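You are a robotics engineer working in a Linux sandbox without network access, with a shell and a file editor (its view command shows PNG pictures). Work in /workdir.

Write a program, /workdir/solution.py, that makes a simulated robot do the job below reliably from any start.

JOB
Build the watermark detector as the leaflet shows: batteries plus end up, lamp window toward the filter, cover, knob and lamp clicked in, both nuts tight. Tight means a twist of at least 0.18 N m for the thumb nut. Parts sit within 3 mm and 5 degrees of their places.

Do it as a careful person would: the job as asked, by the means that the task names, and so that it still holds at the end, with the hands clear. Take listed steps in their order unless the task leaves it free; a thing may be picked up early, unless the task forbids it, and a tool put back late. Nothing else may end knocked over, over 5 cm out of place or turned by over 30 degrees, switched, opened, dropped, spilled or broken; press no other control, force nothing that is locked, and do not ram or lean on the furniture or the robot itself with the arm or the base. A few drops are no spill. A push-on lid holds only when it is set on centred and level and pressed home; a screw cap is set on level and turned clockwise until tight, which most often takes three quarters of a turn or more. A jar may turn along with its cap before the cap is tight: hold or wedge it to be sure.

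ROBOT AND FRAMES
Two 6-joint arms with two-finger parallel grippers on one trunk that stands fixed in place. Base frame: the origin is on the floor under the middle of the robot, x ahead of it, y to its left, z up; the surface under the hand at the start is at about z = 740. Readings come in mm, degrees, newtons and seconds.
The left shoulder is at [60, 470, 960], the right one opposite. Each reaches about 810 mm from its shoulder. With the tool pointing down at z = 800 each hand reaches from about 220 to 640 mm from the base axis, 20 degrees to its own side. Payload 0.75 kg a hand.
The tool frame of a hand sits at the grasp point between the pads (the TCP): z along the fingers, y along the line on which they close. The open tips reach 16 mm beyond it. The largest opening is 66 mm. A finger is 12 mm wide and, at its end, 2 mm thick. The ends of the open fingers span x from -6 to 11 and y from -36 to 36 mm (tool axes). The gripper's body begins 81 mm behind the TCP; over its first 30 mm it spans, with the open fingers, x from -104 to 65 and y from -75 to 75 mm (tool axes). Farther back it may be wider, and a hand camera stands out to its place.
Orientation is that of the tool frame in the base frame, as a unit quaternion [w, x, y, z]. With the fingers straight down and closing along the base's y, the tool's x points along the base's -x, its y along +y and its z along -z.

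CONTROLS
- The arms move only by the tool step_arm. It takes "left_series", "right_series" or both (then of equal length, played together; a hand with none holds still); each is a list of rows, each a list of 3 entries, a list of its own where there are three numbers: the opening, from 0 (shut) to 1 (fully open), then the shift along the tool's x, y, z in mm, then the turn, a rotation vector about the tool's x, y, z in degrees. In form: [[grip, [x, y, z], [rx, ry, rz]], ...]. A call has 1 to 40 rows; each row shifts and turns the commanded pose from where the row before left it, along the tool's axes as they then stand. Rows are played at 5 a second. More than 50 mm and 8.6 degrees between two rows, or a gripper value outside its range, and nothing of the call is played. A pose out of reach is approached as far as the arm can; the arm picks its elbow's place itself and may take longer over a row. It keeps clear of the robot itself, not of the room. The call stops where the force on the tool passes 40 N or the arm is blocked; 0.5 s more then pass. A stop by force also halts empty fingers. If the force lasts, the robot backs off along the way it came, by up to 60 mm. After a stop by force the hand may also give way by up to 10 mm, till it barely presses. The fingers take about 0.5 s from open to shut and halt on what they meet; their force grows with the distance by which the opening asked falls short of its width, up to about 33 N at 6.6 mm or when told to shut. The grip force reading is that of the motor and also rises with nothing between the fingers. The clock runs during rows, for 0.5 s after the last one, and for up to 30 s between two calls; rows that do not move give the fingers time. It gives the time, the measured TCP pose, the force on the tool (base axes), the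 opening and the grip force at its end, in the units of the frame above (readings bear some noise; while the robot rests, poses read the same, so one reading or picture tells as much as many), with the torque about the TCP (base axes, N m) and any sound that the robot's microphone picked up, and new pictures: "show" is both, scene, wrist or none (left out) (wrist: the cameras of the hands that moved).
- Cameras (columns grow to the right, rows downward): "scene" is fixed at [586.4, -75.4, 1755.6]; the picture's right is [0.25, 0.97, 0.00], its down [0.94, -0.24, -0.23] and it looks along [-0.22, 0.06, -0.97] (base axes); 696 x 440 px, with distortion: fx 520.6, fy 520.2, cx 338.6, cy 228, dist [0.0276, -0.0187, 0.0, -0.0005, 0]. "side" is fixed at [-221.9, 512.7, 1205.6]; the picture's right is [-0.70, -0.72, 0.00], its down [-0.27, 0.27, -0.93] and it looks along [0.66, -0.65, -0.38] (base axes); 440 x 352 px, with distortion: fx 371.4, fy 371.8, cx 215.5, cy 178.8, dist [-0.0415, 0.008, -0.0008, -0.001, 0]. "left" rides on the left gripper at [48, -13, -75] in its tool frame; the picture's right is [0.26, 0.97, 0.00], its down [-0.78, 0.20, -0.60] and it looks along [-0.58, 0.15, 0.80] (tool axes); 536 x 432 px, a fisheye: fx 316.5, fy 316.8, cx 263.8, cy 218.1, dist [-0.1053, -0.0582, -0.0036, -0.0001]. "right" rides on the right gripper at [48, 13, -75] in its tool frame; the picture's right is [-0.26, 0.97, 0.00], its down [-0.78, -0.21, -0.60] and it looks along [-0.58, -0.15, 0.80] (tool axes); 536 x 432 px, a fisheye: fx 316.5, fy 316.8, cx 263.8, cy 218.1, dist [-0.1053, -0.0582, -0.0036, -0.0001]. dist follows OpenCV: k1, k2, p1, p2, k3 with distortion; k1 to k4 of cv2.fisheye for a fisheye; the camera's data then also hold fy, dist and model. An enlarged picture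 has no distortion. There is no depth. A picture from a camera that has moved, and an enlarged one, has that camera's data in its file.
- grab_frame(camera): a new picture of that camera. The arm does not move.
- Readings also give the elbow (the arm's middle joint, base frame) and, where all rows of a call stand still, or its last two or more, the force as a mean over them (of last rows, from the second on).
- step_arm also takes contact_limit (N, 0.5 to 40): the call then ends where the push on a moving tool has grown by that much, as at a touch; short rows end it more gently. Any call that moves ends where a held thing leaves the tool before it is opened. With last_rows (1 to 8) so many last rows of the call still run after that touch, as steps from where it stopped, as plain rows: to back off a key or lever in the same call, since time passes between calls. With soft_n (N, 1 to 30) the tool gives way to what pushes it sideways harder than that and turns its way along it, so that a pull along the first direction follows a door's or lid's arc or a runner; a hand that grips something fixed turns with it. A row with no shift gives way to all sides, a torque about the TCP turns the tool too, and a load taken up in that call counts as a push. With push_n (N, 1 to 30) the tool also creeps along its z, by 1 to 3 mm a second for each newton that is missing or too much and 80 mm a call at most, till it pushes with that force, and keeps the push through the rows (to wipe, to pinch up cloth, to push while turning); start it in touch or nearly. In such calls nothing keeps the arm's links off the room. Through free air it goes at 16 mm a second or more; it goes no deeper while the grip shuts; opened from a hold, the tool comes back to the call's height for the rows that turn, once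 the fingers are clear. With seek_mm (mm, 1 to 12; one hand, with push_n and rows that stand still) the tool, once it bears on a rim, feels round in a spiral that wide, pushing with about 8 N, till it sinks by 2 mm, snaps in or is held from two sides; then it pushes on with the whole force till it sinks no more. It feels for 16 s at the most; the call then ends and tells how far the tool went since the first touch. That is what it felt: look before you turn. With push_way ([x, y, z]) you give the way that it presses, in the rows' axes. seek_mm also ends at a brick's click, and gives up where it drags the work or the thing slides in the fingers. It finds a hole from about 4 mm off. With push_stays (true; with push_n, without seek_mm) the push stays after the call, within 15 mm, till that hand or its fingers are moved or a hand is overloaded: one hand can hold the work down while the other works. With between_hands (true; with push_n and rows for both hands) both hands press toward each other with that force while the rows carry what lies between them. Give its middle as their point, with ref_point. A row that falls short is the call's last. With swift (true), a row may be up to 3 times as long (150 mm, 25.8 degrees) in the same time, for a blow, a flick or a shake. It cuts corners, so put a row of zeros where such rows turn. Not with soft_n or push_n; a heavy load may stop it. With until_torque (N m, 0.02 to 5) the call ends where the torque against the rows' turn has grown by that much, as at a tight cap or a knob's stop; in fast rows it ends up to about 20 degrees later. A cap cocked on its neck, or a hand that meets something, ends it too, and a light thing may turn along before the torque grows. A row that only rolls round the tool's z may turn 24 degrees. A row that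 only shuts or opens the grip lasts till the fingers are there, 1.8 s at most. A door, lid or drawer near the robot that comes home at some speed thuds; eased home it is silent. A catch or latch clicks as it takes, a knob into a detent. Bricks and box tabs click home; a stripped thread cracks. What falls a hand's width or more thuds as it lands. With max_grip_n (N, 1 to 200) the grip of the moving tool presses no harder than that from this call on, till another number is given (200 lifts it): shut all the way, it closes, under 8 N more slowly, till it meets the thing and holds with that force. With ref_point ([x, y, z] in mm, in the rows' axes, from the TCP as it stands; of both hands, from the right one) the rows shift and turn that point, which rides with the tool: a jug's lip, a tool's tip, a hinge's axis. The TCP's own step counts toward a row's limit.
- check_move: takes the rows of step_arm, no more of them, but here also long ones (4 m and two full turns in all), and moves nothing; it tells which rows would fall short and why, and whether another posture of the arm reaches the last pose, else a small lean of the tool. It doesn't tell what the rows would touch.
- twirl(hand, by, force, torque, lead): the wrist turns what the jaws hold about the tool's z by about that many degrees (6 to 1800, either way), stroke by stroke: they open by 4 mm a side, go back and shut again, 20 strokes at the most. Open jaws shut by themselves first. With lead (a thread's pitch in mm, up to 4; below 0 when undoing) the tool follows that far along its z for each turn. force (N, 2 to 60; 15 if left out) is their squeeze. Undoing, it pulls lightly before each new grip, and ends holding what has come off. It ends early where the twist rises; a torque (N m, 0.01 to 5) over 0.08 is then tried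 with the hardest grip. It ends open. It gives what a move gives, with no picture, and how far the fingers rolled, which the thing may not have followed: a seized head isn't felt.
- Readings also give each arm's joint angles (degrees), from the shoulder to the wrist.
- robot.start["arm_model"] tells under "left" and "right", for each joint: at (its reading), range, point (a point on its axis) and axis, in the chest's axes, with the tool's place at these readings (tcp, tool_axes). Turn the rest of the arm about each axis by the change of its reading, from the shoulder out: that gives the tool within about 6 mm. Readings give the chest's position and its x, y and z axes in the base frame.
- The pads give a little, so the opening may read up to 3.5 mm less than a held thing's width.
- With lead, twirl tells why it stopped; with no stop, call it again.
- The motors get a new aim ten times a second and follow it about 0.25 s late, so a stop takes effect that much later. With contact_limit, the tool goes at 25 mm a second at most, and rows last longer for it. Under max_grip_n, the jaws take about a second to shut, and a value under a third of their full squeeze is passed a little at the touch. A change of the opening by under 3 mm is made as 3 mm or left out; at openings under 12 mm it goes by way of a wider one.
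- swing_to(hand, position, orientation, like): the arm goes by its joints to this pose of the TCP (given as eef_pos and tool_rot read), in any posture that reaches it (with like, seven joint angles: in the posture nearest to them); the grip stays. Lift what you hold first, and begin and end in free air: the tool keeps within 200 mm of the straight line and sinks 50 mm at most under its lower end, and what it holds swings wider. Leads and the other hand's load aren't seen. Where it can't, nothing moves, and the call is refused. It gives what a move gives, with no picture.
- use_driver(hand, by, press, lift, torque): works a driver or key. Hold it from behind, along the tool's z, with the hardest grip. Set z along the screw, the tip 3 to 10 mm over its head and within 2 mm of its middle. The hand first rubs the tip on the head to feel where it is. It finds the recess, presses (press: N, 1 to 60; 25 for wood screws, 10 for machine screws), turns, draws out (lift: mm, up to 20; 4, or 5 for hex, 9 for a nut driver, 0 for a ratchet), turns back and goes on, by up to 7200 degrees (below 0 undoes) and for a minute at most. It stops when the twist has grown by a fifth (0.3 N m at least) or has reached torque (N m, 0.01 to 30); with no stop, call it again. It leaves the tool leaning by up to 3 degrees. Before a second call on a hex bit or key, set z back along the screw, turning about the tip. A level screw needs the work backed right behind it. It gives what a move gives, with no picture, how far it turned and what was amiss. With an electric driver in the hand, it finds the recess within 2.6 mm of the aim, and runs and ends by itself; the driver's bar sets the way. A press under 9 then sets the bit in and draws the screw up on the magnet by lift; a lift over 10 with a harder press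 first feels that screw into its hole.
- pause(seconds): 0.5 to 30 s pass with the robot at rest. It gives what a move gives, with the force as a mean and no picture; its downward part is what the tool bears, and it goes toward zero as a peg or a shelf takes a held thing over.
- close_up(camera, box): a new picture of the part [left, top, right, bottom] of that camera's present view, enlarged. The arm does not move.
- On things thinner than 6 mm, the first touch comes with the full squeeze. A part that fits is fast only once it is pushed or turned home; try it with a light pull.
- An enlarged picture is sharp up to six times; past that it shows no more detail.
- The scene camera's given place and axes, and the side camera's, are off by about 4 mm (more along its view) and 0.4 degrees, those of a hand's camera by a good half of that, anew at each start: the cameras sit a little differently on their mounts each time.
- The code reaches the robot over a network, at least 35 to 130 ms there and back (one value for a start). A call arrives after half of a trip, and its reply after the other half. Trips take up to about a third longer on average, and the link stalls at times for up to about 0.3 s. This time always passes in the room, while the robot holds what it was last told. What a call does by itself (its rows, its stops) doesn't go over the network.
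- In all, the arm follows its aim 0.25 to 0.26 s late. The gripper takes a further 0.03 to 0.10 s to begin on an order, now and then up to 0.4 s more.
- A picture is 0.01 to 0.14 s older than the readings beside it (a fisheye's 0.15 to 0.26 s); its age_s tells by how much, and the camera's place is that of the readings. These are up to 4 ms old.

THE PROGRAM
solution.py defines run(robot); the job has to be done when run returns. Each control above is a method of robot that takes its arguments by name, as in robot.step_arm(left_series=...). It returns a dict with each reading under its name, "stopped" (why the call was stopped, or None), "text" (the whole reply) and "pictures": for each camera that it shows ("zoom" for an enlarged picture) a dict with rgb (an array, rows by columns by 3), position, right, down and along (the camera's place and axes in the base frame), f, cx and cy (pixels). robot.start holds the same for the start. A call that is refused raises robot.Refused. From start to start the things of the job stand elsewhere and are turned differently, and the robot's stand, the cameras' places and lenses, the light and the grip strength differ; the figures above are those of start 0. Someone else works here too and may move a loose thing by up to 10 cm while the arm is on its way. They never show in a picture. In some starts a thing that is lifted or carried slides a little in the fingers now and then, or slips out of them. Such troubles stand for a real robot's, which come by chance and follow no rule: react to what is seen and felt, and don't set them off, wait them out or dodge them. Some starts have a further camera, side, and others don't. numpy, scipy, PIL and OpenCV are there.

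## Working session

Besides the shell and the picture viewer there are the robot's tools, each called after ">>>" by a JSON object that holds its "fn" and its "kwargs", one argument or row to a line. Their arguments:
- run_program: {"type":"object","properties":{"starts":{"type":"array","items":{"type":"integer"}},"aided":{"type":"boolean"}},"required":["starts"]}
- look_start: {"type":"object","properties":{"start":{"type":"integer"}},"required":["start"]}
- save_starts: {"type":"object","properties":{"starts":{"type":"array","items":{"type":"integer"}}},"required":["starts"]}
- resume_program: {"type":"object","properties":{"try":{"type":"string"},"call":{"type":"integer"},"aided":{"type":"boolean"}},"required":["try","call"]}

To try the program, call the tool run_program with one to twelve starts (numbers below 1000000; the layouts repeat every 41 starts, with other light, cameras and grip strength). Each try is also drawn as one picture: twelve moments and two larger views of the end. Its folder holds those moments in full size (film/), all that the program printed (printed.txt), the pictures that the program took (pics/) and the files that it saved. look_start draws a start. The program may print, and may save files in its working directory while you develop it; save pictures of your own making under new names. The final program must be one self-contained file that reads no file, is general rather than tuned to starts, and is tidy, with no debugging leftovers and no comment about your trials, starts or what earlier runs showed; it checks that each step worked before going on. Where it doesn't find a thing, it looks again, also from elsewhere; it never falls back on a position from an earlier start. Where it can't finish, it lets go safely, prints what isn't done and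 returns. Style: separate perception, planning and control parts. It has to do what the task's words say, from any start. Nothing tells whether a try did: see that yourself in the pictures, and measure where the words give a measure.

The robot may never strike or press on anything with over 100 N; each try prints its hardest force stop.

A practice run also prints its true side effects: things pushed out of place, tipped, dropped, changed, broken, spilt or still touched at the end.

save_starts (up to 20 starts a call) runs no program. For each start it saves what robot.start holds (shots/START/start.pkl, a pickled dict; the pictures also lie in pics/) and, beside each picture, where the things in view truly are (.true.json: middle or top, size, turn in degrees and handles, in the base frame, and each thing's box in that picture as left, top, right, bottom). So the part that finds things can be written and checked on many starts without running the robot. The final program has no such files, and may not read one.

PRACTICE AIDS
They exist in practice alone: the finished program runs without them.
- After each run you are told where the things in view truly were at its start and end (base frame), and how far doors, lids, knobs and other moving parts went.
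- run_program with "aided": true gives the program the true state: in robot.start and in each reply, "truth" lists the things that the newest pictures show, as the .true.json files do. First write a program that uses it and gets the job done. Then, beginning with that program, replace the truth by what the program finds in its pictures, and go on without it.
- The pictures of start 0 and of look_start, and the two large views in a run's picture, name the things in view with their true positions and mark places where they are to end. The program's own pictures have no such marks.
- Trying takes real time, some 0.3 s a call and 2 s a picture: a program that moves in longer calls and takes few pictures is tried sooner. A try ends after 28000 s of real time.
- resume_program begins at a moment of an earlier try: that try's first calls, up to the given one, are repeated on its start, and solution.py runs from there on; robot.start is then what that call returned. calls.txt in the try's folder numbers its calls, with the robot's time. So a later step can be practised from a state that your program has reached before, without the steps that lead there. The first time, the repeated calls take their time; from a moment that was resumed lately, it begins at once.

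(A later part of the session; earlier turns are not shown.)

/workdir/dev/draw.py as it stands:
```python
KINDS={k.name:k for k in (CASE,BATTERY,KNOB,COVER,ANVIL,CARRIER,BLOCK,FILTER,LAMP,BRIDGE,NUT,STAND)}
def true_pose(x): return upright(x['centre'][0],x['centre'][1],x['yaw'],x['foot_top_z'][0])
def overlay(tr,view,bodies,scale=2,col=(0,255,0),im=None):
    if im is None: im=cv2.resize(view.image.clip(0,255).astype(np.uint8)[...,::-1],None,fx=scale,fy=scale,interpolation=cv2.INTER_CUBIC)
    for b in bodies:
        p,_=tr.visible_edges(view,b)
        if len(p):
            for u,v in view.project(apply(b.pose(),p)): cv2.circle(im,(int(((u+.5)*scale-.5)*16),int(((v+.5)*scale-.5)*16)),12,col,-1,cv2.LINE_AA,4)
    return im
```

```bash
cd /workdir && cat src/i_job.py src/a_geometry.py src/b_kinematics.py
```

```text
# ======================================================================================
# The job
# ======================================================================================

ATTEMPTS = 9


class Job:
    """Builds the detector step by step, and takes up a step anew where it went wrong."""

    def __init__(self, robot):
        self.robot, self.scene = robot, Scene()
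        self.tracker, self.eyes = self.scene.tracker, Eyes(robot, self.scene)
        self.hands = Hands(robot, self.scene, self.eyes)
        self.fitted, self.calibrated, self.tight = {}, False, False

    def open_sockets(self):
        return [socket for socket in SOCKETS if socket not in self.fitted]

    def survey(self):
        """Looks over the table from above, and with the hands' cameras for what is missing then."""
        for arm in self.hands.arms.values():
            self.hands.park(arm)
        doubtful = self.eyes.survey()
        if not self.calibrated:
            for arm in self.hands.arms.values():
                self.hands.calibrate(arm)
            self.calibrated = True
        for part in doubtful:
            self.hands.refit(part)
        if self.scene.missing_kinds():
            self.search()
        self.scene.stale = False

    def search(self):
        """Looks for missing parts where one was lost, from several sides, and then all over the table."""
        if self.scene.lost_at is not None:
            for bearing in (180, 90, -90):
                self.hands.seek(np.r_[self.scene.lost_at[:2], TABLE + 15], bearing, thorough=True)
        for point in Planner(self.scene).search_points():
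            self.hands.seek(point, 180, thorough=False)

    def free_hand(self, arm):
        """Gets a hand empty and into free air, whatever it was doing."""
        part = self.hands.held(arm)
        arm.relax()
        if part and arm.gap > 3:
            arm.rise(np.clip(TABLE + 170 - arm.hand.pose()[2, 3], 0, 30))
            self.hands.look(arm, part)
            self.hands.set_down(arm)
            return
        if part:
            self.scene.lose(part)
        elif arm.opening == 0:
            arm.set_fingers(opening_for(arm.gap, RELEASE_ROOM))
        arm.rise(np.clip(TABLE + 150 - arm.hand.pose()[2, 3], 0, 90))

    def attempt(self, step, *arguments):
        """Does a step; after a trouble it frees the hands, looks over the table and tries again."""
        for attempt in range(ATTEMPTS):
            try:
                for arm in self.hands.arms.values():
                    if attempt and not arm.parked:
                        self.free_hand(arm)
                if self.scene.stale:
                    self.survey()
                return step(*arguments)
            except (Trouble, self.robot.Refused) as trouble:
                print(f"trouble: {trouble}")
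                self.scene.stale = True
        raise Trouble("a step failed too often")

    def relocate(self, route, socket=None, shunned=None):
        arm = self.hands.take(route)
        self.hands.lift(arm)
        self.hands.set_down(arm, socket, shunned)
        if self.scene.stale:
            self.survey()

    def make_room(self):
        """Slides the case to where the arms reach its open sockets, after clearing its way."""
        for _ in SOCKETS:
            planner = Planner(self.scene, self.scene.case)
            step, in_way = planner.station(self.open_sockets() or STUDS)
            if step is None or not step.any():
                return
            if not in_way:
                return self.hands.slide_case(step)
            swept = planner.swept_by(self.scene.case.pose(), step)
            route = next(filter(None, (Planner(self.scene, part).route(part, None, swept) for part in in_way)), None)
            if route is None:
                raise Trouble("the case's way cannot be cleared")
            self.relocate(route, None, swept)

    def gather(self):
        """Brings far parts nearer while the case is still low enough to reach over."""
        for socket in self.open_sockets():
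            for part in self.scene.loose_parts():
                if part.kind is socket.kind and part.kind is not FILTER and part in self.scene.things:
                    route = Planner(self.scene, part).route(part, socket)
                    if route and not route.direct and lean_of(route.grasp.tool) > 25:
                        self.relocate(route, socket)

    def unblock(self, part):
        """Moves the nearest neighbour away from a part that no hand can take."""
        def distance(other):
            return np.linalg.norm(other.middle() - part.middle()) - other.kind.radius

        around = fill(np.zeros_like(self.scene.table), ring(110, 16) + part.middle()[:2], 1, CELL)
        for other in sorted(self.scene.loose_parts(), key=distance):
            route = other is not part and distance(other) < 110 and Planner(self.scene, other).route(other, None, around)
            if route:
                return self.relocate(route, None, around)
        raise Trouble(f"no hand can take the {part.kind.name}")

    def find_mark(self, part):
        """Looks at a part from the two sides on which its mark may be, till it is known where it is."""
        x, y, z = part.pose()[:3, 1 if part.kind is LAMP else 2]
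        bearings = wrap(np.degrees(np.arctan2(y, x)) * (abs(z) < 0.7) + np.array([180, 0]))
        for bearing in sorted(bearings, key=abs, reverse=True):
            if not part.oriented:
                self.hands.inspect(part, bearing)

    def fetch(self, socket):
        """Gets a part into a hand in such a way that it can be fitted. Returns the arm and the part's seat."""
        for _ in range(7):
            parts = [part for part in self.scene.loose_parts() if part.kind is socket.kind]
            if not parts:
                raise Trouble(f"the {socket.kind.name} is not in sight")
            if not Planner(self.scene).fitting_grasps(socket):
                self.make_room()
            if not Planner(self.scene).fitting_grasps(socket):
                raise Trouble(f"no hand reaches the place of the {socket.kind.name}")
            for part in parts:
                self.find_mark(part)
            routes = filter(None, (Planner(self.scene, part).route(part, socket) for part in parts))
            route = min(routes, key=lambda route: route.cost, default=None)
            if route is None:
                self.unblock(parts[0])
            elif not route.direct:
                self.relocate(route, socket)
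            else:
                arm = self.hands.take(route)
                self.hands.lift(arm)
                cost, seat = Planner(self.scene, route.part).entry(arm.side, self.hands.grasp_on(arm), socket, 3)
                if cost < np.inf:
                    return arm, seat
                self.hands.set_down(arm, socket)
        raise Trouble(f"the {socket.kind.name} cannot be taken as it must be held")

    def confirm(self, arm, part, socket, seat):
        """Checks that a part that has been let go sits on its seat, if need be from other sides."""
        self.tracker.attach(part, self.scene.case, [0.6, 0.6, 0.2, 0.3, 0.3, 1.0], self.scene.case.pose() @ seat)
        self.fitted[socket] = part
        if part not in self.hands.look(arm, part) and not any(self.hands.inspect(part, bearing) for bearing in (180, 120, -120)):
            self.scene.lose(self.fitted.pop(socket))
            raise Trouble(f"the {part.kind.name} does not sit in its place")

    def fit(self, socket):
        if socket in self.fitted:
            return
        arm, seat = self.fetch(socket)
        part, arm.clicks = self.hands.held(arm), 0
        self.hands.enter(arm, socket, seat)
        if socket.kind is NUT:
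            seat = shift(z=THREAD_START - socket.seat) @ seat
        self.hands.push_home(arm, socket, seat)
        if socket.kind is NUT:
            arm.dip(3)
            arm.roll(np.clip(150 - arm.command[5], 10, 120), 12, SNUG_TORQUE)
        self.hands.release(arm, self.scene.case, RELEASE_ROOM)
        self.confirm(arm, part, socket, seat)

    def slack(self, socket):
        """How far a nut is above its seat."""
        return self.fitted[socket].local[2, 3] - socket.seat

    def screw(self, socket, depth, torque=None):
        """Screws a nut down by a depth, or till it meets a torque. Returns whether it did."""
        return self.hands.turn_nut(self.fitted[socket], socket, 360 * depth / THREAD_PITCH, torque)

    def run_down(self, socket):
        """Screws a nut down to just above the bridge; pressed at one end alone, the bridge would tip."""
        for _ in range(3):
            if self.slack(socket) < 2.2 or self.screw(socket, self.slack(socket) - 1, SNUG_TORQUE):
                return
        raise Trouble("the nut does not run down")

    def tighten(self):
        """Draws the nuts snug and then tight, by turns, and checks that the bridge lies level."""
        low, high = sorted(STUDS, key=self.slack)
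        for socket in (high, low):
            self.screw(socket, self.slack(socket) + 2, SNUG_TORQUE)
        low, high = sorted(STUDS, key=self.slack)
        if self.slack(high) - self.slack(low) > 2.8:
            self.screw(low, -1)
            raise Trouble("the bridge has tipped")
        if not all([self.screw(socket, 1.5, TIGHT_TORQUE) for socket in (high, low, high)][1:]):
            raise Trouble("a nut does not get tight")
        self.tight = True

    def build(self):
        self.hands.fold_up()
        self.attempt(self.make_room)
        self.attempt(self.gather)
        for socket in SOCKETS:
            self.attempt(self.fit, socket)
            if socket in STUDS:
                self.attempt(self.run_down, socket)
        self.attempt(self.tighten)

    def finish(self):
        """Lets go of everything, takes the hands clear and tells what is not done."""
        for arm in self.hands.arms.values():
            for _ in range(3):
                try:
                    if not arm.parked:
                        self.free_hand(arm)
                        self.hands.park(arm)
                except (Trouble, self.robot.Refused) as trouble:
                    print(f"trouble: {trouble}")
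        undone = [f"fitting the {socket.kind.name}" for socket in self.open_sockets()] + ["tightening the nuts"] * (not self.tight)
        print("not done: " + ", ".join(undone) if undone else "the detector is built")


def run(robot):
    job = Job(robot)
    try:
        job.build()
    except Exception as error:
        print(f"giving up: {error}")
    job.finish()
"""Builds the watermark detector with two soft arms, guided by edge models of its parts.

Lengths are in mm and angles in degrees. A pose is a 4 x 4 matrix, and a thing's own frame
has its origin in the middle of its foot, with z up.
"""
import functools
import itertools
from dataclasses import dataclass
from typing import NamedTuple

import cv2
import numpy as np
from scipy.linalg import block_diag
from scipy.spatial import ConvexHull
from scipy.spatial.transform import Rotation


class Trouble(Exception):
    """A step did not go as it should."""


# ======================================================================================
# Geometry
# ======================================================================================


def unit(v):
    v = np.asarray(v, float)
    return v / np.maximum(np.linalg.norm(v, axis=-1, keepdims=True), 1e-9)


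def wrap(angle, period=360.0):
    return (angle + period / 2) % period - period / 2


def shift(x=0.0, y=0.0, z=0.0):
    pose = np.eye(4)
    pose[:3, 3] = x, y, z
    return pose


def turn(x=0.0, y=0.0, z=0.0):
    """The pose that turns by a rotation vector."""
    pose = np.eye(4)
    pose[:3, :3] = cv2.Rodrigues(np.radians([float(x), float(y), float(z)]))[0]
    return pose


def pose_of(six):
    """A pose from a shift and a rotation vector."""
    pose = turn(*six[3:])
    pose[:3, 3] = six[:3]
    return pose


def six_of(pose):
    """The shift and the rotation vector of a pose."""
    return np.r_[pose[:3, 3], np.degrees(cv2.Rodrigues(pose[:3, :3].copy())[0].ravel())]


def inverse(pose):
    back = np.eye(4)
    back[:3, :3] = pose[:3, :3].T
    back[:3, 3] = -pose[:3, :3].T @ pose[:3, 3]
    return back


def apply(pose, points):
    return np.asarray(points, float) @ pose[:3, :3].T + pose[:3, 3]


def yaw_of(pose):
    return np.degrees(np.arctan2(pose[1, 0], pose[0, 0]))


def lean_of(pose):
    """The angle between a pose's z axis and the vertical line."""
    return np.degrees(np.arccos(min(1.0, abs(pose[2, 2]))))


def upright(x, y, yaw, z):
    return pose_of([x, y, z, 0.0, 0.0, yaw])


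def lattice(*axes):
    """All the points that have one coordinate from each of some lists."""
    return np.array(list(itertools.product(*axes)), float)


def in_steps(stops, stride):
    """Points on the straight lines through some stops, a stride apart at the most."""
    return np.concatenate([np.linspace(a, b, 2 + int(abs(a - b).max() / stride))
                           for a, b in itertools.pairwise(stops)])


def ring(radius, count):
    angles = np.arange(count) * 2 * np.pi / count
    return radius * np.c_[np.cos(angles), np.sin(angles)]


# ======================================================================================
# The robot's build
# ======================================================================================

SIDES = ("left", "right")
SHOULDER = {"left": np.array([60.0, 470.0, 960.0]), "right": np.array([60.0, -470.0, 960.0])}
UPPER_ARM, ELBOW_OFFSET, FOREARM, HAND = 300.0, 59.55, 300.0, 199.9
JOINT_LOW = np.array([-175.0, -104.0, 14.0, -175.0, 12.0, -175.0])
JOINT_HIGH = np.array([175.0, 70.0, 178.0, 175.0, 126.0, 175.0])
FULL_GAP = 66.0
TIP = 16.0
PAD = np.array([3.5, 0.0, 10.0])


def joint_frames(side, q):
    """The frames of the six joints and of the tool."""
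    waist = shift(*SHOULDER[side]) @ turn(z=q[0])
    shoulder = waist @ turn(y=q[1])
    elbow = shoulder @ pose_of([ELBOW_OFFSET, 0, UPPER_ARM, 0, q[2], 0])
    forearm = elbow @ pose_of([0, 0, FOREARM, 0, 0, q[3]])
    wrist = forearm @ turn(y=q[4])
    roll = wrist @ turn(z=q[5])
    return waist, shoulder, elbow, forearm, wrist, roll, roll @ shift(z=HAND)


def tool_pose(side, q):
    return joint_frames(side, q)[-1]


def jacobian(side, q):
    """The tool's shift (mm) and turn (degrees) in base axes for a degree of each joint."""
    frames = joint_frames(side, q)
    axes = np.array([frame[:3, k] for frame, k in zip(frames, (2, 1, 1, 2, 1, 2))])
    levers = frames[-1][:3, 3] - np.array([frame[:3, 3] for frame in frames[:6]])
    return np.r_[np.radians(np.cross(axes, levers)).T, axes.T]


def joint_angles(side, pose):
    """The joint angles for a tool pose; the elbow is straight where it is too far."""
    wrist = pose[:3, 3] - HAND * pose[:3, 2] - SHOULDER[side]
    upper = np.hypot(UPPER_ARM, ELBOW_OFFSET)
    stretch = (wrist @ wrist - upper**2 - FOREARM**2) / (2 * upper * FOREARM)
    bend = np.arccos(np.clip(stretch, -1, 1))
    slope = np.arctan2(np.hypot(*wrist[:2]), wrist[2])
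    slope -= np.arctan2(FOREARM * np.sin(bend), upper + FOREARM * np.cos(bend))
    offset = np.arctan2(ELBOW_OFFSET, UPPER_ARM)
    arm = np.degrees([np.arctan2(wrist[1], wrist[0]), slope - offset, bend + offset])
    rest = (turn(z=arm[0]) @ turn(y=arm[1] + arm[2])).T @ pose
    return np.r_[arm, np.degrees([np.arctan2(rest[1, 2], rest[0, 2]),
                                  np.arccos(np.clip(rest[2, 2], -1, 1)),
                                  np.arctan2(rest[2, 1], -rest[2, 0])])]


def joint_margin(side, pose):
    """How far the tightest joint is from its limit; below zero the pose is out of reach."""
    q = joint_angles(side, pose)
    return (np.minimum(q - JOINT_LOW, JOINT_HIGH - q) * [1, 2.5, 1, 1, 1, 0.5]).min()
```

```bash
cd /workdir && cat src/e_survey.py; sed -n 135,145p src/c_models.py
```

```text
# ======================================================================================
# Perception: finding the kit on the table
# ======================================================================================

MAP_CORNER, MAP_SIZE = np.array([-100.0, -700.0]), np.array([1100, 1400])
CELL = 2
LEAST_SCORE, SURE_SCORE = 0.45, 0.7
ANYWHERE, LEANING = on_table(200, 4), [4, 4, 9, 12, 12, 5]


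def fill(grid, corners, value, cell=1):
    """Paints the convex hull of some table points into a map."""
    sixteenths = np.rint((corners[:, :2] - MAP_CORNER)[:, ::-1] * 16 / cell).astype(np.int32)
    return cv2.fillConvexPoly(grid, cv2.convexHull(sixteenths), value, shift=4)


def look_up(grid, points, cell=1):
    cells = np.rint((points[..., :2] - MAP_CORNER) / cell).astype(int)
    return grid[cells[..., 0].clip(0, grid.shape[0] - 1), cells[..., 1].clip(0, grid.shape[1] - 1)]


def disc(radius):
    return cv2.getStructuringElement(cv2.MORPH_ELLIPSE, (2 * radius + 1,) * 2)


def closed(mask, radius):
    return cv2.morphologyEx(mask, cv2.MORPH_CLOSE, disc(radius))


def opened(mask, radius):
    return cv2.morphologyEx(mask, cv2.MORPH_OPEN, disc(radius))


def blobs(mask):
    """The middle and the area of each patch of a mask."""
    contours, _ = cv2.findContours(closed(mask, 2), cv2.RETR_EXTERNAL, cv2.CHAIN_APPROX_NONE)
    sums = [cv2.moments(cv2.convexHull(contour)) for contour in contours]
    return [(np.array([m["m01"], m["m10"]]) / m["m00"] * CELL + MAP_CORNER, m["m00"] * CELL**2)
            for m in sums if m["m00"] > 20]


def thick_spots(mask):
    """The middle and the radius of each thick place of a mask."""
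    depth = cv2.distanceTransform(closed(mask, 9), cv2.DIST_L2, 5)
    crowd = cv2.GaussianBlur(mask.astype(np.float32), (0, 0), 14)
    weight = cv2.GaussianBlur(depth, (0, 0), 2) + 6 * crowd
    cells = np.argwhere((weight == cv2.dilate(weight, disc(6))) & (depth > 1.9))
    return [(cell * CELL + MAP_CORNER, depth[tuple(cell)] * CELL) for cell in cells]


def table_edge(tones, seen, first, last):
    """The row between two rows of a top view at which the table begins."""
    steps = (tones[4:] - tones[:-4])[first:last]
    known = (seen[4:] & seen[:-4])[first:last]
    jumps = [np.linalg.norm(np.median(step[ok], axis=0) * [3, 3, 1]) if ok.sum() > 30 else 0
             for step, ok in zip(steps, known)]
    strong = np.flatnonzero(np.array(jumps) > max(0.1, 0.5 * max(jumps)))
    return first + (strong[-1] + 2 if len(strong) else 0)


def wood_field(tones, usable):
    """The smooth run of the wood's tone over a top view."""
    samples, some = tones[::4, ::4], usable[::4, ::4]
    if some.sum() < 50:
        return np.r_[WOOD_HUE, WOOD_LIGHT]
    x = np.linspace(-1, 1, some.shape[0]).clip(-0.5, 0.45)[:, None]
    y = np.linspace(-1, 1, some.shape[1]).clip(-0.8, 0.8)
    terms = np.stack([x**i * y**k for i in range(3) for k in range(5 - i)], axis=-1)
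    misses = samples[some] - np.median(samples[some], axis=0)
    for scale in (0.3, 0.2, 0.15, 0.1, 0.07, 0.05, 0.04):
        weights = 1 / (1 + ((misses * [1, 1, 0.3] / scale) ** 2).sum(axis=1, keepdims=True))
        factors = np.linalg.lstsq(terms[some] * weights, samples[some] * weights, rcond=1e-3)[0]
        misses = samples[some] - terms[some] @ factors
    return cv2.resize((terms @ factors).astype(np.float32), usable.shape[::-1])


class TopView:
    """A picture laid flat on the table top: where the table is, and where it is bare."""

    def __init__(self, view, table=None):
        self.eye = view.camera.pose()[:3, 3]
        x, y = np.indices(MAP_SIZE // CELL) * CELL + MAP_CORNER[:, None, None]
        strips = np.split(np.c_[x.ravel(), y.ravel(), np.full(x.size, TABLE)], 10)
        pixels = np.float32([view.project(strip) for strip in strips]).reshape(*x.shape, 2)
        self.seen = view.valid[view.cells(pixels)]
        rgb = cv2.remap(view.image, pixels, None, cv2.INTER_LINEAR)
        tones, self.table = tones_of(rgb), table
        if table is None:
            self.table = np.zeros(x.shape, np.uint8)
            near = table_edge(tones, self.seen & (abs(y) < 400), 110, 215)
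            beyond = self.seen & (x > x[near, 0]) & (x < 700)
            right = table_edge(tones.transpose(1, 0, 2), beyond.T, 0, 200)
            self.table[near:, right:] = x[near:, right:] < 800
        self.colours = colours_of(rgb, wood_field(tones, self.seen & (self.table > 0) & (x < 640)))
        contrast = tones - tones_of(cv2.medianBlur(rgb.astype(np.uint8), 25))
        black = (contrast[..., 2] < -0.35) & (contrast[..., :2].sum(axis=2) < -0.03)
        self.bare = opened(self.table & self.colours["wood"] & self.seen & ~black, 1)

    def flatten(self, points):
        """Where on the table points in the air seem to lie."""
        depths = np.maximum(self.eye[2] - points[..., 2:], 20)
        return self.eye + (points - self.eye) * (self.eye[2] - TABLE) / depths

    def raise_to(self, place, height):
        """Where a point at a height above the table is, if it seems to lie at a place on it."""
        return place + (self.eye[:2] - place) * height / (self.eye[2] - TABLE)

    def silhouette(self, bodies):
        mask = np.zeros_like(self.table)
        for body in bodies:
            for solid in body.shape.solids:
                fill(mask, self.flatten(apply(body.pose(), solid.corners)), 1, CELL)
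        return mask

    def unexplained(self, bodies):
        """What lies on the table besides some bodies."""
        explained = self.bare | cv2.dilate(self.silhouette(bodies), disc(2))
        return opened(self.table & self.seen & (1 - explained), 1)

    def leaflet_pose(self):
        """The pose of the board that best parts paper from bare wood along its lower border."""
        foot = [(x, 0, 0, 1) for x in np.linspace(-200, 200, 13)]
        sides = [(210 * side, y, -side, 0) for side in (-1, 1) for y in (8, 20, 32, 44)]
        border = np.array(foot + sides, float)
        points = np.r_[border[:, :2] + 7 * border[:, 2:], border[:, :2] - 7 * border[:, 2:]]
        points = np.c_[points, LEAFLET_SLOPE * points[:, 1].clip(0)]
        signs = np.repeat([1.0, -1.0], len(border))
        paper = cv2.GaussianBlur(self.seen * self.table - 2 * np.float32(self.bare), (0, 0), 2.5)
        places = lattice(range(500, 800, 5), range(-400, 400, 8), [0])
        best = 0.4, None
        for yaw in np.arange(-120, -59, 1.5):
            spots = self.flatten(apply(upright(0, 0, yaw, TABLE), points) + places[:, None])
            scores = (look_up(paper, spots, CELL) * signs).mean(axis=1)
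            if scores.max() > best[0]:
                best = scores.max(), upright(*places[scores.argmax(), :2], yaw, TABLE)
        return best[1]


@dataclass
class Match:
    """A pose at which a kind of thing fits a view, flat on the table or else `leaning`."""
    score: float
    kind: Kind
    pose: np.ndarray
    view: View
    leaning: bool


def best_of(matches):
    return max(matches, key=lambda match: match.score, default=None)


class Finder:
    """Finds things in a view; `enlarge(point, radius)` gives a nearer view of a ball."""

    def __init__(self, scene, view, enlarge):
        self.scene, self.tracker = scene, scene.tracker
        self.view, self.enlarge, self.top = view, enlarge, TopView(view, scene.table)

    def unexplained(self):
        """What lies on the table besides the known things, the fingers and the old clutter."""
        known = self.tracker.things + self.view.camera.chain()[1:2]
        return self.top.unexplained(known) & (1 - self.scene.clutter)

    def suppose(self, kind, pose):
        """Puts a new thing at a pose; the case, once known, is moved there with its parts."""
        known = [thing for thing in self.tracker.things if thing.kind is kind is CASE]
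        thing = known[0] if known else self.tracker.add(Thing(kind, None, pose), 0)
        self.tracker.attach(thing, None, ANYWHERE, pose)
        return thing

    def sweep(self, view, thing, rest, reach):
        """Turns and shifts a thing on its support till its edges fit a view best."""
        kind, origin = thing.kind, thing.local @ inverse(rest)
        period = 360 / kind.turns if lean_of(rest) < 1 else 360
        span = np.arange(-reach, reach + 0.1, 1.5)
        steps = lattice(span, span)
        best = -1.0, thing.local
        for yaw in [0] if period < 90 else np.arange(0, period, min(6, 300 / kind.radius)):
            thing.local = origin @ turn(z=yaw) @ rest
            points, tangents = self.tracker.visible_edges(view, thing)
            if len(points) > 16:
                stride = 1 + len(points) // 130
                edges = points[::stride], tangents[::stride]
                pixels, normals, rates, _ = self.tracker.linearise(view, thing, *edges)
                scores = view.edge_scores(pixels, normals, rates[..., :2], steps, 2.0)
                if scores.max() > best[0]:
                    best = scores.max(), shift(*steps[scores.argmax()]) @ thing.local
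        thing.local = best[1]

    def score(self, view, thing, **options):
        """Fits a thing to a view, and tells how well its edges and its colours agree with it."""
        share = self.tracker.align(view, thing, **options)
        return share * (0.4 + 0.6 * self.tracker.colour_score(view, thing))

    def settle(self, view, thing, pose, leaning):
        """The match that a thing comes to from a pose. Upright and flat ones are the likeliest."""
        self.tracker.attach(thing, None, LEANING if leaning else ANYWHERE, pose)
        score = self.score(view, thing, needed=0.4, search=leaning)
        score *= 0.88 * self.scene.props_up(thing) if leaning else 1
        score *= 1 if pose[2, 2] > 0.9 else 0.93
        return Match(score, thing.kind, thing.local, view, leaning)

    def match(self, kind, place, rest, reach, strange=None):
        """Fits a kind of thing near a place. Strange cells round its outline count against it."""
        tracker, pose = self.tracker, shift(*place) @ rest
        view = self.enlarge(apply(pose, kind.middle), kind.radius + reach + 15)
        before = tracker.snapshot()
        thing = self.suppose(kind, pose)
        self.sweep(view, thing, rest, reach)
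        swept, origin, matches = tracker.snapshot(), thing.local @ inverse(rest), []
        silhouette = self.top.silhouette([thing])
        for yaw in (0, 180) if kind.turns == 1 or lean_of(rest) > 1 else (0,):
            for leaning in (False, True) if view.fisheye else (False,):
                tracker.restore(swept)
                matches.append(self.settle(view, thing, origin @ turn(z=yaw) @ rest, leaning))
        tracker.restore(before)
        best = best_of(matches)
        if strange is not None:
            border = cv2.dilate(silhouette, disc(4)) > cv2.dilate(silhouette, disc(2))
            best.score *= 1 - strange[border].sum() / (1 + border.sum())
        return best

    def adopt(self, match):
        thing = self.suppose(match.kind, match.pose)
        self.tracker.align(match.view, thing, needed=0.0, search=False)
        self.tracker.loosen(thing, in_space(3, 4) if match.leaning else on_table(2, 0.7))
        return thing

    def still_there(self, thing):
        """Whether a known thing shows about where it was, or cannot be seen there anyway."""
        if len(self.tracker.visible_edges(self.view, thing)[0]) < 24:
            return True
        view = self.enlarge(thing.middle(), thing.kind.radius + 20)
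        return self.score(view, thing, doubt=on_table(3, 2), needed=0.5) > LEAST_SCORE

    def case(self):
        """The best match for the case, or None."""
        blue = self.top.colours["blue"] & self.top.table & self.top.seen
        spots = [spot for spot, radius in thick_spots(opened(blue, 4)) if radius > 48]
        places = [(*self.top.raise_to(spot, DECK / 2), TABLE) for spot in spots]
        matches = [self.match(CASE, place, np.eye(4), 27, blue) for place in places]
        return best_of(match for match in matches if match.score > 0.4)

    def matches_at(self, spot, area, strange, tumbled):
        """The matches at a spot for the missing parts that would cover about an area, if given."""
        for kind in dict.fromkeys(self.scene.missing_kinds()):
            for rest in kind.distinct_rests()[:None if tumbled else 1]:
                floor = STAND_FLOOR * (kind is FILTER and lean_of(rest) < 1)
                place = *self.top.raise_to(spot, floor + apply(rest, kind.middle)[2]), TABLE + floor
                silhouette = self.top.silhouette([Thing(kind, None, shift(*place) @ rest)])
                covered = silhouette.sum() * CELL**2
                if area is None or 0.7 * covered - 450 < area < 1.25 * covered + 900:
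                    yield self.match(kind, place, rest, 18 if area is None else 12, strange)

    def parts(self, near, tumbled):
        """Adds the missing parts that it finds, near a point first. Returns them with scores."""
        scores = {}
        for crowded in (False, True):
            missing, strange, matches = self.scene.missing_kinds(), self.unexplained(), []
            spots = [(spot, None) for spot, _ in thick_spots(strange)] if crowded else blobs(strange)
            spots.sort(key=lambda spot: np.hypot(*(spot[0] - near[:2])))
            for spot, area in spots[:len(missing) + 8]:
                sure = [match.kind for match in matches if match.score > 0.6]
                if all(sure.count(kind) >= missing.count(kind) for kind in missing):
                    break
                if best := best_of(self.matches_at(spot, area, strange, tumbled)):
                    matches.append(best)
            for match in sorted(matches, key=lambda match: -match.score):
                silhouette = self.top.silhouette([Thing(match.kind, None, match.pose)]) > 0
                wanted = match.score > LEAST_SCORE and match.kind in self.scene.missing_kinds()
                if wanted and self.unexplained()[silhouette].mean() > 0.2:
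                    scores[self.adopt(match)] = match.score
        return scores

    def rummage(self, kind, near):
        """Tries a missing part all round a point, also on top of things, and adds it if it fits."""
        matches = []
        for spot in near[:2] + lattice((0, -32, 32), (0, -32, 32)):
            floors = {self.scene.height_at(spot, radius) for radius in (0, 0.6 * kind.radius)}
            for floor, rest in itertools.product(floors, kind.distinct_rests()):
                match = self.match(kind, (*spot, floor), rest, 18)
                match.score *= self.scene.has_room(kind, match.pose)
                match.score *= 1 if floor == TABLE else 0.87
                matches.append(match)
            if best_of(matches).score > 0.8:
                break
        if best_of(matches).score > 0.6:
            self.adopt(best_of(matches))


class Scene:
    """What is known of the table and of the things on it."""

    def __init__(self):
        self.tracker = Tracker()
        self.things, self.case = self.tracker.things, None
        self.table = self.watched = None
        self.clutter = np.zeros(MAP_SIZE // CELL, np.uint8)
        self.ground = np.full(MAP_SIZE, TABLE, np.float32)
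        self.stale, self.lost_at = True, None

    def of_kind(self, kind):
        return [thing for thing in self.things if thing.kind is kind]

    def loose_parts(self):
        return [thing for thing in self.things
                if thing.parent is None and thing.kind not in (CASE, STAND, LEAFLET)]

    def fitted_parts(self):
        return [thing for thing in self.things if self.case and thing.parent is self.case]

    def missing_kinds(self):
        kinds = [socket.kind for socket in SOCKETS]
        return [kind for k, kind in enumerate(kinds)
                if kinds[:k].count(kind) >= len(self.of_kind(kind))]

    def search_centre(self):
        return self.case.middle() if self.lost_at is None else self.lost_at

    def height_at(self, spot, radius, besides=None):
        """The highest top of the table and of the kit within a radius of a spot."""
        tops = [TABLE]
        for thing in set(self.things) - {besides, *self.of_kind(LEAFLET)}:
            for solid in thing.shape.solids:
                corners = apply(thing.pose(), solid.corners)
                outline = cv2.convexHull(corners[:, :2].astype(np.float32))
                if cv2.pointPolygonTest(outline, spot.tolist(), True) >= -radius:
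                    tops.append(round(corners[:, 2].max()))
        return max(tops)

    def props_up(self, part):
        """Whether there is something near a part on which it could lean."""
        height = self.height_at(part.middle()[:2], np.linalg.norm(part.kind.size) / 2, part)
        return height > max(TABLE, part.bottom() - 5)

    def has_room(self, kind, pose):
        """Whether a part can be at a pose without its core lying in the table or in the kit."""
        inward = np.maximum(0.3, 1 - 8 / np.array(kind.size))
        core = apply(pose, kind.middle + (np.concatenate(kind.shape.points) - kind.middle) * inward)
        buried = core[:, 2] < TABLE - 1
        for thing in self.things:
            if thing.kind is not STAND or lean_of(pose) > 5:
                for solid in thing.shape.solids:
                    buried |= solid.holds(apply(inverse(thing.pose()), core), 0)
        return buried.mean() < 0.05

    def lose(self, part):
        """Forgets a part that is no longer where it was."""
        self.stale, self.lost_at = True, part.middle()
        self.tracker.remove(part)

    def is_seated(self, part, seat):
        pose = inverse(self.case.pose() @ seat) @ part.pose()
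        twisted = not part.kind.is_round and abs(yaw_of(pose)) > 4
        near = np.hypot(*pose[:2, 3]) < 2.5 and abs(pose[2, 3]) < 3.2
        return near and lean_of(pose) < 8 and not twisted

    def chart(self, top):
        """Takes the table's outline from an overview, and whatever else is there as an obstacle."""
        self.table, self.watched = top.table, top.table & top.seen
        others = opened(top.unexplained(self.things), 3)
        if not self.missing_kinds() and not self.clutter.any():
            self.clutter = cv2.dilate(others, disc(3))
        others = np.kron(cv2.dilate(others, disc(6)), np.ones((CELL, CELL), np.float32))
        self.ground = TABLE + CLUTTER_HEIGHT * others
        self.ground[:int(TRUNK_FRONT - MAP_CORNER[0])] = TRUNK_TOP

    def doubt(self, part):
        """Makes an obstacle of all the table to which a missing part may have been moved."""
        around = np.zeros_like(self.ground)
        fill(around, ring(100 + part.kind.radius, 24) + part.middle()[:2], part.top())
        fill(around, apply(self.case.pose(), np.c_[centred(220, 156), np.zeros(4)]), 0)
        self.ground, self.stale = np.maximum(self.ground, around), True


class Eyes:
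    """Keeps the scene up to date from the robot's cameras."""

    def __init__(self, robot, scene):
        self.robot, self.scene, self.tracker = robot, scene, scene.tracker
        picture = robot.start["pictures"]["scene"]
        pose = shift(*picture["position"])
        axes = np.c_[picture["right"], picture["down"], picture["along"]]
        pose[:3, :3] = Rotation.from_matrix(axes).as_matrix()
        self.camera = self.tracker.add(Frame(None, pose), [8, 8, 0, 0, 0, 0.5])
        self.overview, self.enlargements = None, []

    def enlarge(self, point, radius):
        """An enlarged view of the scene camera that holds a ball, as far as the overview does."""
        size = np.array(self.overview.valid.shape[::-1])
        scale = self.overview.focal[0] / apply(inverse(self.camera.pose()), point)[2]
        middle = self.overview.project(point)[0]
        low, high = [(middle + sign * radius * scale).clip(2, size - 2) for sign in (-1, 1)]
        for box, view in self.enlargements:
            if (box[:2] <= low).all() and (high <= box[2:]).all():
                return view
        half = size / 2 * np.clip(max(0.5, 2.2 * radius / size[1]) * scale, 1 / 6, 0.9)
        box = np.tile(middle.clip(half + 1, size - half - 1), 2) + np.r_[-half, half]
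        reply = self.robot.close_up(camera="scene", box=box.tolist())
        view = View(reply["pictures"]["zoom"], self.camera)
        self.enlargements = self.enlargements[-5:] + [(box, view)]
        return view

    def take_overview(self):
        reply = self.robot.grab_frame(camera="scene")
        self.overview, self.enlargements = View(reply["pictures"]["scene"], self.camera), []
        return self.overview

    def survey(self):
        """Looks over the table from above. Returns the finds that need a nearer look."""
        scene, tracker = self.scene, self.tracker
        finder = Finder(scene, self.take_overview(), self.enlarge)
        leaflet, untouched = finder.top.leaflet_pose(), scene.case is None
        if leaflet is not None:
            for thing in scene.of_kind(LEAFLET):
                tracker.remove(thing)
            tracker.add(Thing(LEAFLET, None, leaflet), on_table(5, 1))
        if untouched or not finder.still_there(scene.case):
            match = finder.case()
            if match is None:
                raise Trouble("the case is not in sight")
            scene.case = finder.adopt(match)
        for part in scene.loose_parts():
            if not finder.still_there(part):
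                scene.lose(part)
        if untouched:
            for part in finder.parts(scene.search_centre(), tumbled=False):
                part.oriented = part.kind is not LAMP
        finds = finder.parts(scene.search_centre(), tumbled=True)
        self.add_stand(finds)
        scene.chart(finder.top)
        return [part for part in finds if finds[part] < SURE_SCORE or part.kind.way_of(part.pose())]

    def add_stand(self, finds):
        """Reckons with a stand under an upright filter, though a new find may be without it."""
        for part in set(self.scene.of_kind(FILTER)) & set(self.scene.loose_parts()):
            if lean_of(part.pose()) < 5:
                self.tracker.loosen(part, [0, 0, STAND_FLOOR * (part in finds), 0, 0, 0])
                offsets = [stand.middle() - part.middle() for stand in self.scene.of_kind(STAND)]
                if all(np.hypot(*offset[:2]) > 20 for offset in offsets):
                    stand = Thing(STAND, None, shift(z=-STAND_FLOOR) @ part.pose())
                    self.tracker.add(stand, on_table(8, 2))

    def seek(self, hand, picture, near, thorough):
        """Looks for the missing parts in a hand's picture, near a point first."""
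        self.look(hand, picture)
        view = View(picture, hand.camera)
        finder = Finder(self.scene, view, lambda point, radius: view)
        if thorough:
            for kind in self.scene.missing_kinds():
                finder.rummage(kind, near)
        finder.parts(near, tumbled=True)
        self.add_stand(self.scene.loose_parts())

    def glance(self):
        """The things in whose places the scene camera now sees bare wood."""
        top, gone = TopView(self.take_overview(), self.scene.table), []
        for thing in self.scene.loose_parts() + [self.scene.case]:
            covered = cv2.erode(top.silhouette([thing]), disc(2)) > 0
            if top.bare[covered].sum() > 4 + covered.sum() * (0.2 if thing.kind is CASE else 0.6):
                gone.append(thing)
        return gone

    def orient(self, view, part):
        """Flips a part's model so that its mark is where a view shows it, or else is hidden."""
        before, poses, votes = self.tracker.snapshot(), part.kind.flips(part.local), []
        for pose in poses:
            part.local = pose
            self.tracker.align(view, part, in_space(1.5, 1), 0.3)
            votes.append(self.tracker.mark_vote(view, part))
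            self.tracker.restore(before)
        part.local = poses[np.argmax(votes)]
        part.oriented = 1 in votes or any(votes) and part.kind.turns > 1

    def look(self, hand, picture, focus=None):
        """Corrects everything in a hand's picture. Returns the things that it shows."""
        scene, tracker, view = self.scene, self.tracker, View(picture, hand.camera)
        tracker.renew_play(hand)
        if not any(thing.parent is hand for thing in scene.things):
            tracker.align(view, hand, needed=0.7)
        seen, riders = set(), [part for part in scene.fitted_parts() if part is not focus]
        for doubt in (on_table(0.3, 0.1), on_table(6, 3)):
            if not seen and tracker.align(view, scene.case, doubt, 0.68, riders=riders):
                seen.add(scene.case)
        for thing in scene.loose_parts() + scene.of_kind(STAND):
            distance = np.linalg.norm(thing.middle() - hand.camera.pose()[:3, 3])
            if thing is not focus and distance < 330:
                tracker.align(view, thing, on_table(0.3, 0.3), 0.75)
        if focus not in (None, scene.case):
            if any(tracker.align(view, focus, *terms) for terms in self.doubts_about(focus)):
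                seen.add(focus)
                if not focus.oriented and focus.parent is not scene.case:
                    self.orient(view, focus)
        return seen

    def doubts_about(self, part):
        """The doubts within which a part is sought in turn, each with the share of edges needed."""
        if part.parent is self.scene.case:
            return [([0.3, 0.3, 0.7 if part.kind is NUT else 0.1, 0.1, 0.1, 0.3], 0.6)]
        if part.parent:
            firm, slid = [0.2, 0.2, 0.2, 0.5, 1.0, 0.5], [3, 1.5, 3, 4, 9, 5]
            return [(firm, 0.82), (slid, 0.9), (firm, 0.68), (slid, 0.6)]
        if part.lies_flat():
            return [(on_table(1, 1), 0.7), (on_table(7, 10), 0.6), (LEANING, 0.85)]
        return [(in_space(1, 2), 0.7), (in_space(4, 10), 0.6)]
        for corner in range(3):
            shape.line(tip[corner], 0.25 * tip[corner] + 0.75 * root[corner])
    return shape


def case_shape():
    """The body with its wells, shaft and slots, and a bracket and a stud at each end of the press."""
    body = centred(184, 119.8)
    shape = Shape(spacing=4.0).cage(body, 2, DECK).bulk(body, 2, DECK)
    shape.paint("blue", UP, (-86, -40, 82), (-48, 0, 48), [DECK])
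    shape.circle(13.75, DECK, -66, 6).circle(13.75, DECK, -66, 36)
```

```bash
cd /workdir && cat dev/trace.py; cat dev/build.py; cat dev/files.py; cat dev/check.sh; cat dev/key.sh
```

```text
# ---- dev instrumentation ----
import sys,os,time,pickle,traceback
exec(open('/workdir/dev/draw.py').read())
np.set_printoptions(suppress=True,linewidth=220,precision=2)
cv2.setNumThreads(1)
class Tr: calls=0; t=0; truth=[]; depth=0; looks=0; job=None; t0=time.time()
def log(*a): print('%4d %5.0fs'%(Tr.calls,Tr.t),' '*Tr.depth,*a,file=Tr.out)
def short(k): return k.name.split()[-1][:5]
class Spy:
    def __init__(s,r): s._r=r; s.start=r.start; s.Refused=r.Refused
    def __getattr__(s,n):
        f=getattr(s._r,n)
        def g(**k):
            try: r=f(**k)
            except s.Refused as e: log('REFUSED',n,e); raise
            Tr.calls+=1; Tr.t=r.get('time_s',Tr.t)
            if r.get('truth') and r['pictures']: Tr.truth=r['truth']
            odd=[l for l in r['text'].split('\n') if not l.startswith(('left_','right_','time_s','chest','left joints','right joints'))]
            if odd and n not in('grab_frame','close_up'): log('TEXT',n,' / '.join(odd)[:400].replace('; the commanded pose is now the measured one',''),'Tz',r['left_ft_torque'][2],r['right_ft_torque'][2])
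            return r
        return g
def desc(a):
    if isinstance(a,Arm): return a.side
    if isinstance(a,(Thing,Socket)): return short(a.kind)
    if isinstance(a,Route): return '%s %s %s direct%d'%(a.side,short(a.part.kind),desc(a.grasp),a.direct)
    if isinstance(a,Grasp): return 'w%.0f lean%.0f'%(a.width,lean_of(a.tool))
    if isinstance(a,np.ndarray) and a.shape==(4,4): return str(a[:3,3].round())
    return '' if isinstance(a,(list,np.ndarray)) and np.size(a,0)>3 else str(a)[:30]
def traced(cls,name):
    f=getattr(cls,name)
    def g(s,*a,**k):
        log(name.upper(),*[desc(x) for x in a]); Tr.depth+=1
        try: return f(s,*a,**k)
        except Trouble as e:
            if not hasattr(e,'told'): log('TROUBLE',e); e.told=1
            raise
        finally: Tr.depth-=1
    setattr(cls,name,g)
for c in (Job,Hands):
    for n in list(vars(c)):
        if not n.startswith('_') and n not in('look','held','travel','park','open_sockets','watch','grasp_on','attempt','accept','mind_table','build','reach','lift','grip','release','lower','confirm','go_to_nut','turn_nut','fetch','slack','peer','find_mark','seek'): traced(c,n)
def shown(cls,name,fmt):
    f=getattr(cls,name)
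    def g(s,*a,**k):
        r=f(s,*a,**k); o=fmt(s,r,*a)
        if o: log(name,o)
        return r
    setattr(cls,name,g)
def terr(t):
    T=[x for x in Tr.truth if x['name']==t.kind.name]
    return '%.0f'%min(np.linalg.norm(x['centre']-t.middle()) for x in T) if T else ''
shown(Eyes,'glance',lambda s,r:r and 'GONE '+str([short(t.kind) for t in r]))
def found(s,r,*a):
    r=s.scene.missing_kinds()
    return ('MISSING '+str([short(k) for k in r]) if r else '')+' '.join('%s:%d:%s'%(short(t.kind),t.kind.way_of(t.pose()),terr(t)) for t in s.scene.loose_parts())+' ODD '+str([(x['name'],x['centre'],x['tilt']) for x in Tr.truth if x['tilt']>8 or any(x['name']==k.name for k in r)])
shown(Eyes,'survey',found); shown(Eyes,'seek',found)
shown(Finder,'adopt',lambda s,r,m:(m.score<.75 or Tr.calls>60) and '%s %.2f %s tilt %.0f z %.0f'%(short(m.kind),m.score,'leaning'*m.leaning,np.degrees(np.arccos(m.pose[2,2].clip(-1,1))),apply(m.pose,m.kind.middle)[2]))
shown(Eyes,'orient',lambda s,r,v,p:'%s way %d %s'%(short(p.kind),p.kind.way_of(p.pose()),p.oriented))
shown(Scene,'lose',lambda s,r,p:'%s %s'%(short(p.kind),s.lost_at))
shown(Arm,'roll',lambda s,r,*a:a[0]>0 and '%.0f of %.0f %s T %.2f gap %.1f'%(r[0],a[0],r[1],s.twist(),s.gap))
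shown(Job,'screw',lambda s,r,*a:'%s %s true %s'%(r,np.array([s.slack(k) for k in STUDS if k in s.fitted]),[(x['centre'][2],x['tilt']) for x in Tr.truth if x['centre'][2]>820 and x['name'] in(NUT.name,BRIDGE.name)]))
Arm.force=property(lambda s:np.array(s.reply[s.side+'_ft_force']))
_align=Tracker.align
def align(s,view,body,*a,**k):
    r=_align(s,view,body,*a,**k); Tr.shares.setdefault(body,[]).append(round(float(r),2)); return r
Tracker.align=align; Tr.shares={}
_look=Eyes.look
def look(s,hand,picture,focus=None,**k):
    Tr.shares={}; case=s.scene.case; c0=inverse(hand.pose())@case.pose(); f0=inverse(hand.pose())@focus.pose() if focus else None
    save('look%04d'%Tr.calls,(s.scene,hand,focus,picture,Tr.truth))
    r=_look(s,hand,picture,focus,**k); o='look %s fing%s case%s d%s'%(hand.side[0],Tr.shares.get(hand,''),Tr.shares.get(case,''),(inverse(hand.pose())@case.pose()-c0)[:3,3].round(1))
    o+=' seen%d'%len(r)
    if focus and focus is not case:
        o+=' %s%s d%s'%(short(focus.kind),Tr.shares.get(focus,''),six_of(inverse(f0)@inverse(hand.pose())@focus.pose()).round(1))
        rel=inverse(case.pose())@focus.pose()
        if focus.parent and abs(rel[:2,3]).max()<100:
            o+=' incase%s lean%.1f yaw%.1f'%(rel[:3,3].round(1),lean_of(rel),wrap(yaw_of(rel),180))
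            T=[x for x in Tr.truth if x['name']==focus.kind.name]; C=[x for x in Tr.truth if x['name']==CASE.name]
            if T and C:
                x=min(T,key=lambda x:np.linalg.norm(x['centre']-focus.middle())); o+=' TRUE%s z%s t%s'%(apply(inverse(true_pose(C[0])),x['centre'])[:2].round(1),x['foot_top_z'][0]-740,x['tilt'])
    log(o)
    v=View(picture,hand.camera); im=overlay(s.tracker,v,[t for t in s.scene.things if t is not focus]+[hand],1.5)
    if focus in s.scene.things: overlay(s.tracker,v,[focus],1.5,(255,0,255),im)
    cv2.putText(im,str(Tr.calls),(5,30),0,1,(0,255,255),2); cv2.imwrite('ov/%04d.jpg'%Tr.calls,im); return r
Eyes.look=look
_play=Arm.play
def play(s,commands,**k):
    q0=s.readings; c0=s.command
    try: return _play(s,commands,**k)
    finally: pickle.dump(dict(call=Tr.calls,side=s.side,q0=q0,c0=c0,cmds=np.array(commands),q=s.readings,c=s.command,head=s.heading,lag=s.lag(s.readings),F=s.force,who=[f.name for f in traceback.extract_stack()[:-1] if f.name!='g'][-4:],gap=s.gap),Tr.moves); Tr.moves.flush()
Arm.play=play
_trim=Arm.trim
def trim(s,frame,goal,*a,**k):
    m=s.miss(frame,goal); c=Tr.calls; r=_trim(s,frame,goal,*a,**k); log('trim',m,'->',s.miss(frame,goal),'n',Tr.calls-c,'h %.1f'%(frame.pose()[2,3]-goal[2,3])); return r
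Arm.trim=trim
_dip=Arm.dip
def dip(s,d,*a,**k):
    p=s.hand.pose(); F=s.force; r=_dip(s,d,*a,**k); log('dip %.1f'%d,'moved',(s.hand.pose()-p)[:3,3],'F',s.force); return r
Arm.dip=dip
def told(name):
    f=getattr(Arm,name)
    def g(s,*a,**k):
        p=s.hand.pose(); r=f(s,*a,**k); log(name,*[desc(x) for x in a[:1]],'moved',(s.hand.pose()-p)[:3,3],'F',s.force); return r
    setattr(Arm,name,g)
told('rub'); told('press')
_sf=Arm.set_fingers
def sf(s,o,**k): _sf(s,o,**k); log('fingers %.0f -> %.1f'%(o,s.gap),'F',s.force)
Arm.set_fingers=sf
def _shared(): return [v for k,v in sorted(globals().items()) if isinstance(v,Kind)]+SOCKETS+[v.shape for k,v in sorted(globals().items()) if isinstance(v,Kind)]
class Pk(pickle.Pickler):
    def persistent_id(s,o):
        if isinstance(o,Spy): return 'robot'
        if isinstance(o,View): return 'none'
        if isinstance(o,type) and globals().get(o.__name__) is o: return 'g:'+o.__name__
        if isinstance(o,Kind): return 'k:'+o.name
        if isinstance(o,Socket): return 's:%d'%SOCKETS.index(o)
        if isinstance(o,Shape):
            for k in globals().values():
                if isinstance(k,Kind) and k.shape is o: return 'h:'+k.name
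class Un(pickle.Unpickler):
    def persistent_load(s,i):
        if i=='robot': return Tr.robot
        if i=='none': return None
        if i[0]=='g': return globals()[i[2:]]
        if i[0]=='s': return SOCKETS[int(i[2:])]
        k=[k for k in globals().values() if isinstance(k,Kind) and k.name==i[2:]][0]
        return k if i[0]=='k' else k.shape
import gzip
def save(name,o):
    with gzip.open('st/'+name+'.pkl','wb',1) as f: Pk(f).dump(o)
def load(path): return Un(gzip.open(path)).load()
def checkpoint(cls,name):
    f=getattr(cls,name)
    def g(s,*a,**k): save('%04d_%s'%(Tr.calls,name),(s,a)); return f(s,*a,**k)
    setattr(cls,name,g)
for n in ('fit','make_room','run_down','tighten','free_hand','survey'):
    if hasattr(Job,n): checkpoint(Job,n)
_build=Job.build
def build(s):
    try: _build(s)
    except Trouble: raise
    except Exception: log('EXC',traceback.format_exc()); raise
Job.build=build
_run=run
def run(robot):
    Tr.out=open('out.txt','w',1); Tr.moves=open('moves.pkl','wb'); os.makedirs('ov',exist_ok=True); os.makedirs('st',exist_ok=True); Tr.robot=Spy(robot)
    try: (globals().get('experiment') or _run)(Tr.robot)
    except Exception: log(traceback.format_exc()); print('EXC',traceback.format_exc()[-300:])
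    log('END real %.0f cpu %.0f'%(time.time()-Tr.t0,time.process_time()))
"""build.py [extra dev files...] : concatenates src/*.py (+extras) into solution.py"""
import glob,sys
def source(extra=()):
    return '\n\n'.join(open(f).read().rstrip('\n')+'\n' for f in sorted(glob.glob('/workdir/src/*.py'))+list(extra))
if __name__=='__main__':
    s=source(sys.argv[1:]); compile(s,'solution.py','exec'); open('/workdir/solution.py','w').write(s); print(len(s.splitlines()),'lines')
import sys; sys.path.insert(0,'/workdir/dev')
from sub import *
A,B,C,D,Ev,F,G,H,J=['/workdir/src/%s.py'%n for n in 'a_geometry b_kinematics c_models d_tracking e_survey f_planning g_control h_skills i_job'.split()]
TR='/workdir/dev/trace.py'
#!/bin/bash
for d in /workdir/runs/$1_start*; do f=$d/out.txt; echo "$(basename $d) snaps $(grep -c 'heard: snap' $f) other: $(grep 'heard' $f | grep -v snap | sed -E 's/ +[0-9]+s +TEXT step_arm//' | tr '\n' ';') tight: $(sed -n '/TIGHTEN/,$p' $f | grep -E ' roll .*True' | sed -E 's/.*roll (-?[0-9]+) of [0-9]+ True T ([-0-9.]+).*/\1:\2/' | tr '\n' ' ') $(grep -c EXC $f) $(grep END $f | sed 's/.*END//')"; done
#!/bin/bash
# key.sh out.txt [from] [to]: only the key lines
W=${W:-200} /workdir/dev/brief.sh "$@" | grep -v "^ *[0-9]* \(look\|trim\|dip\|fingers\|rub\|press\|roll\|CALIB\|FOLD\|ENTER\|PUSH_HOME\)" | sed -E 's/ ?[a-z]+:0:[0-9]*//g'
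```

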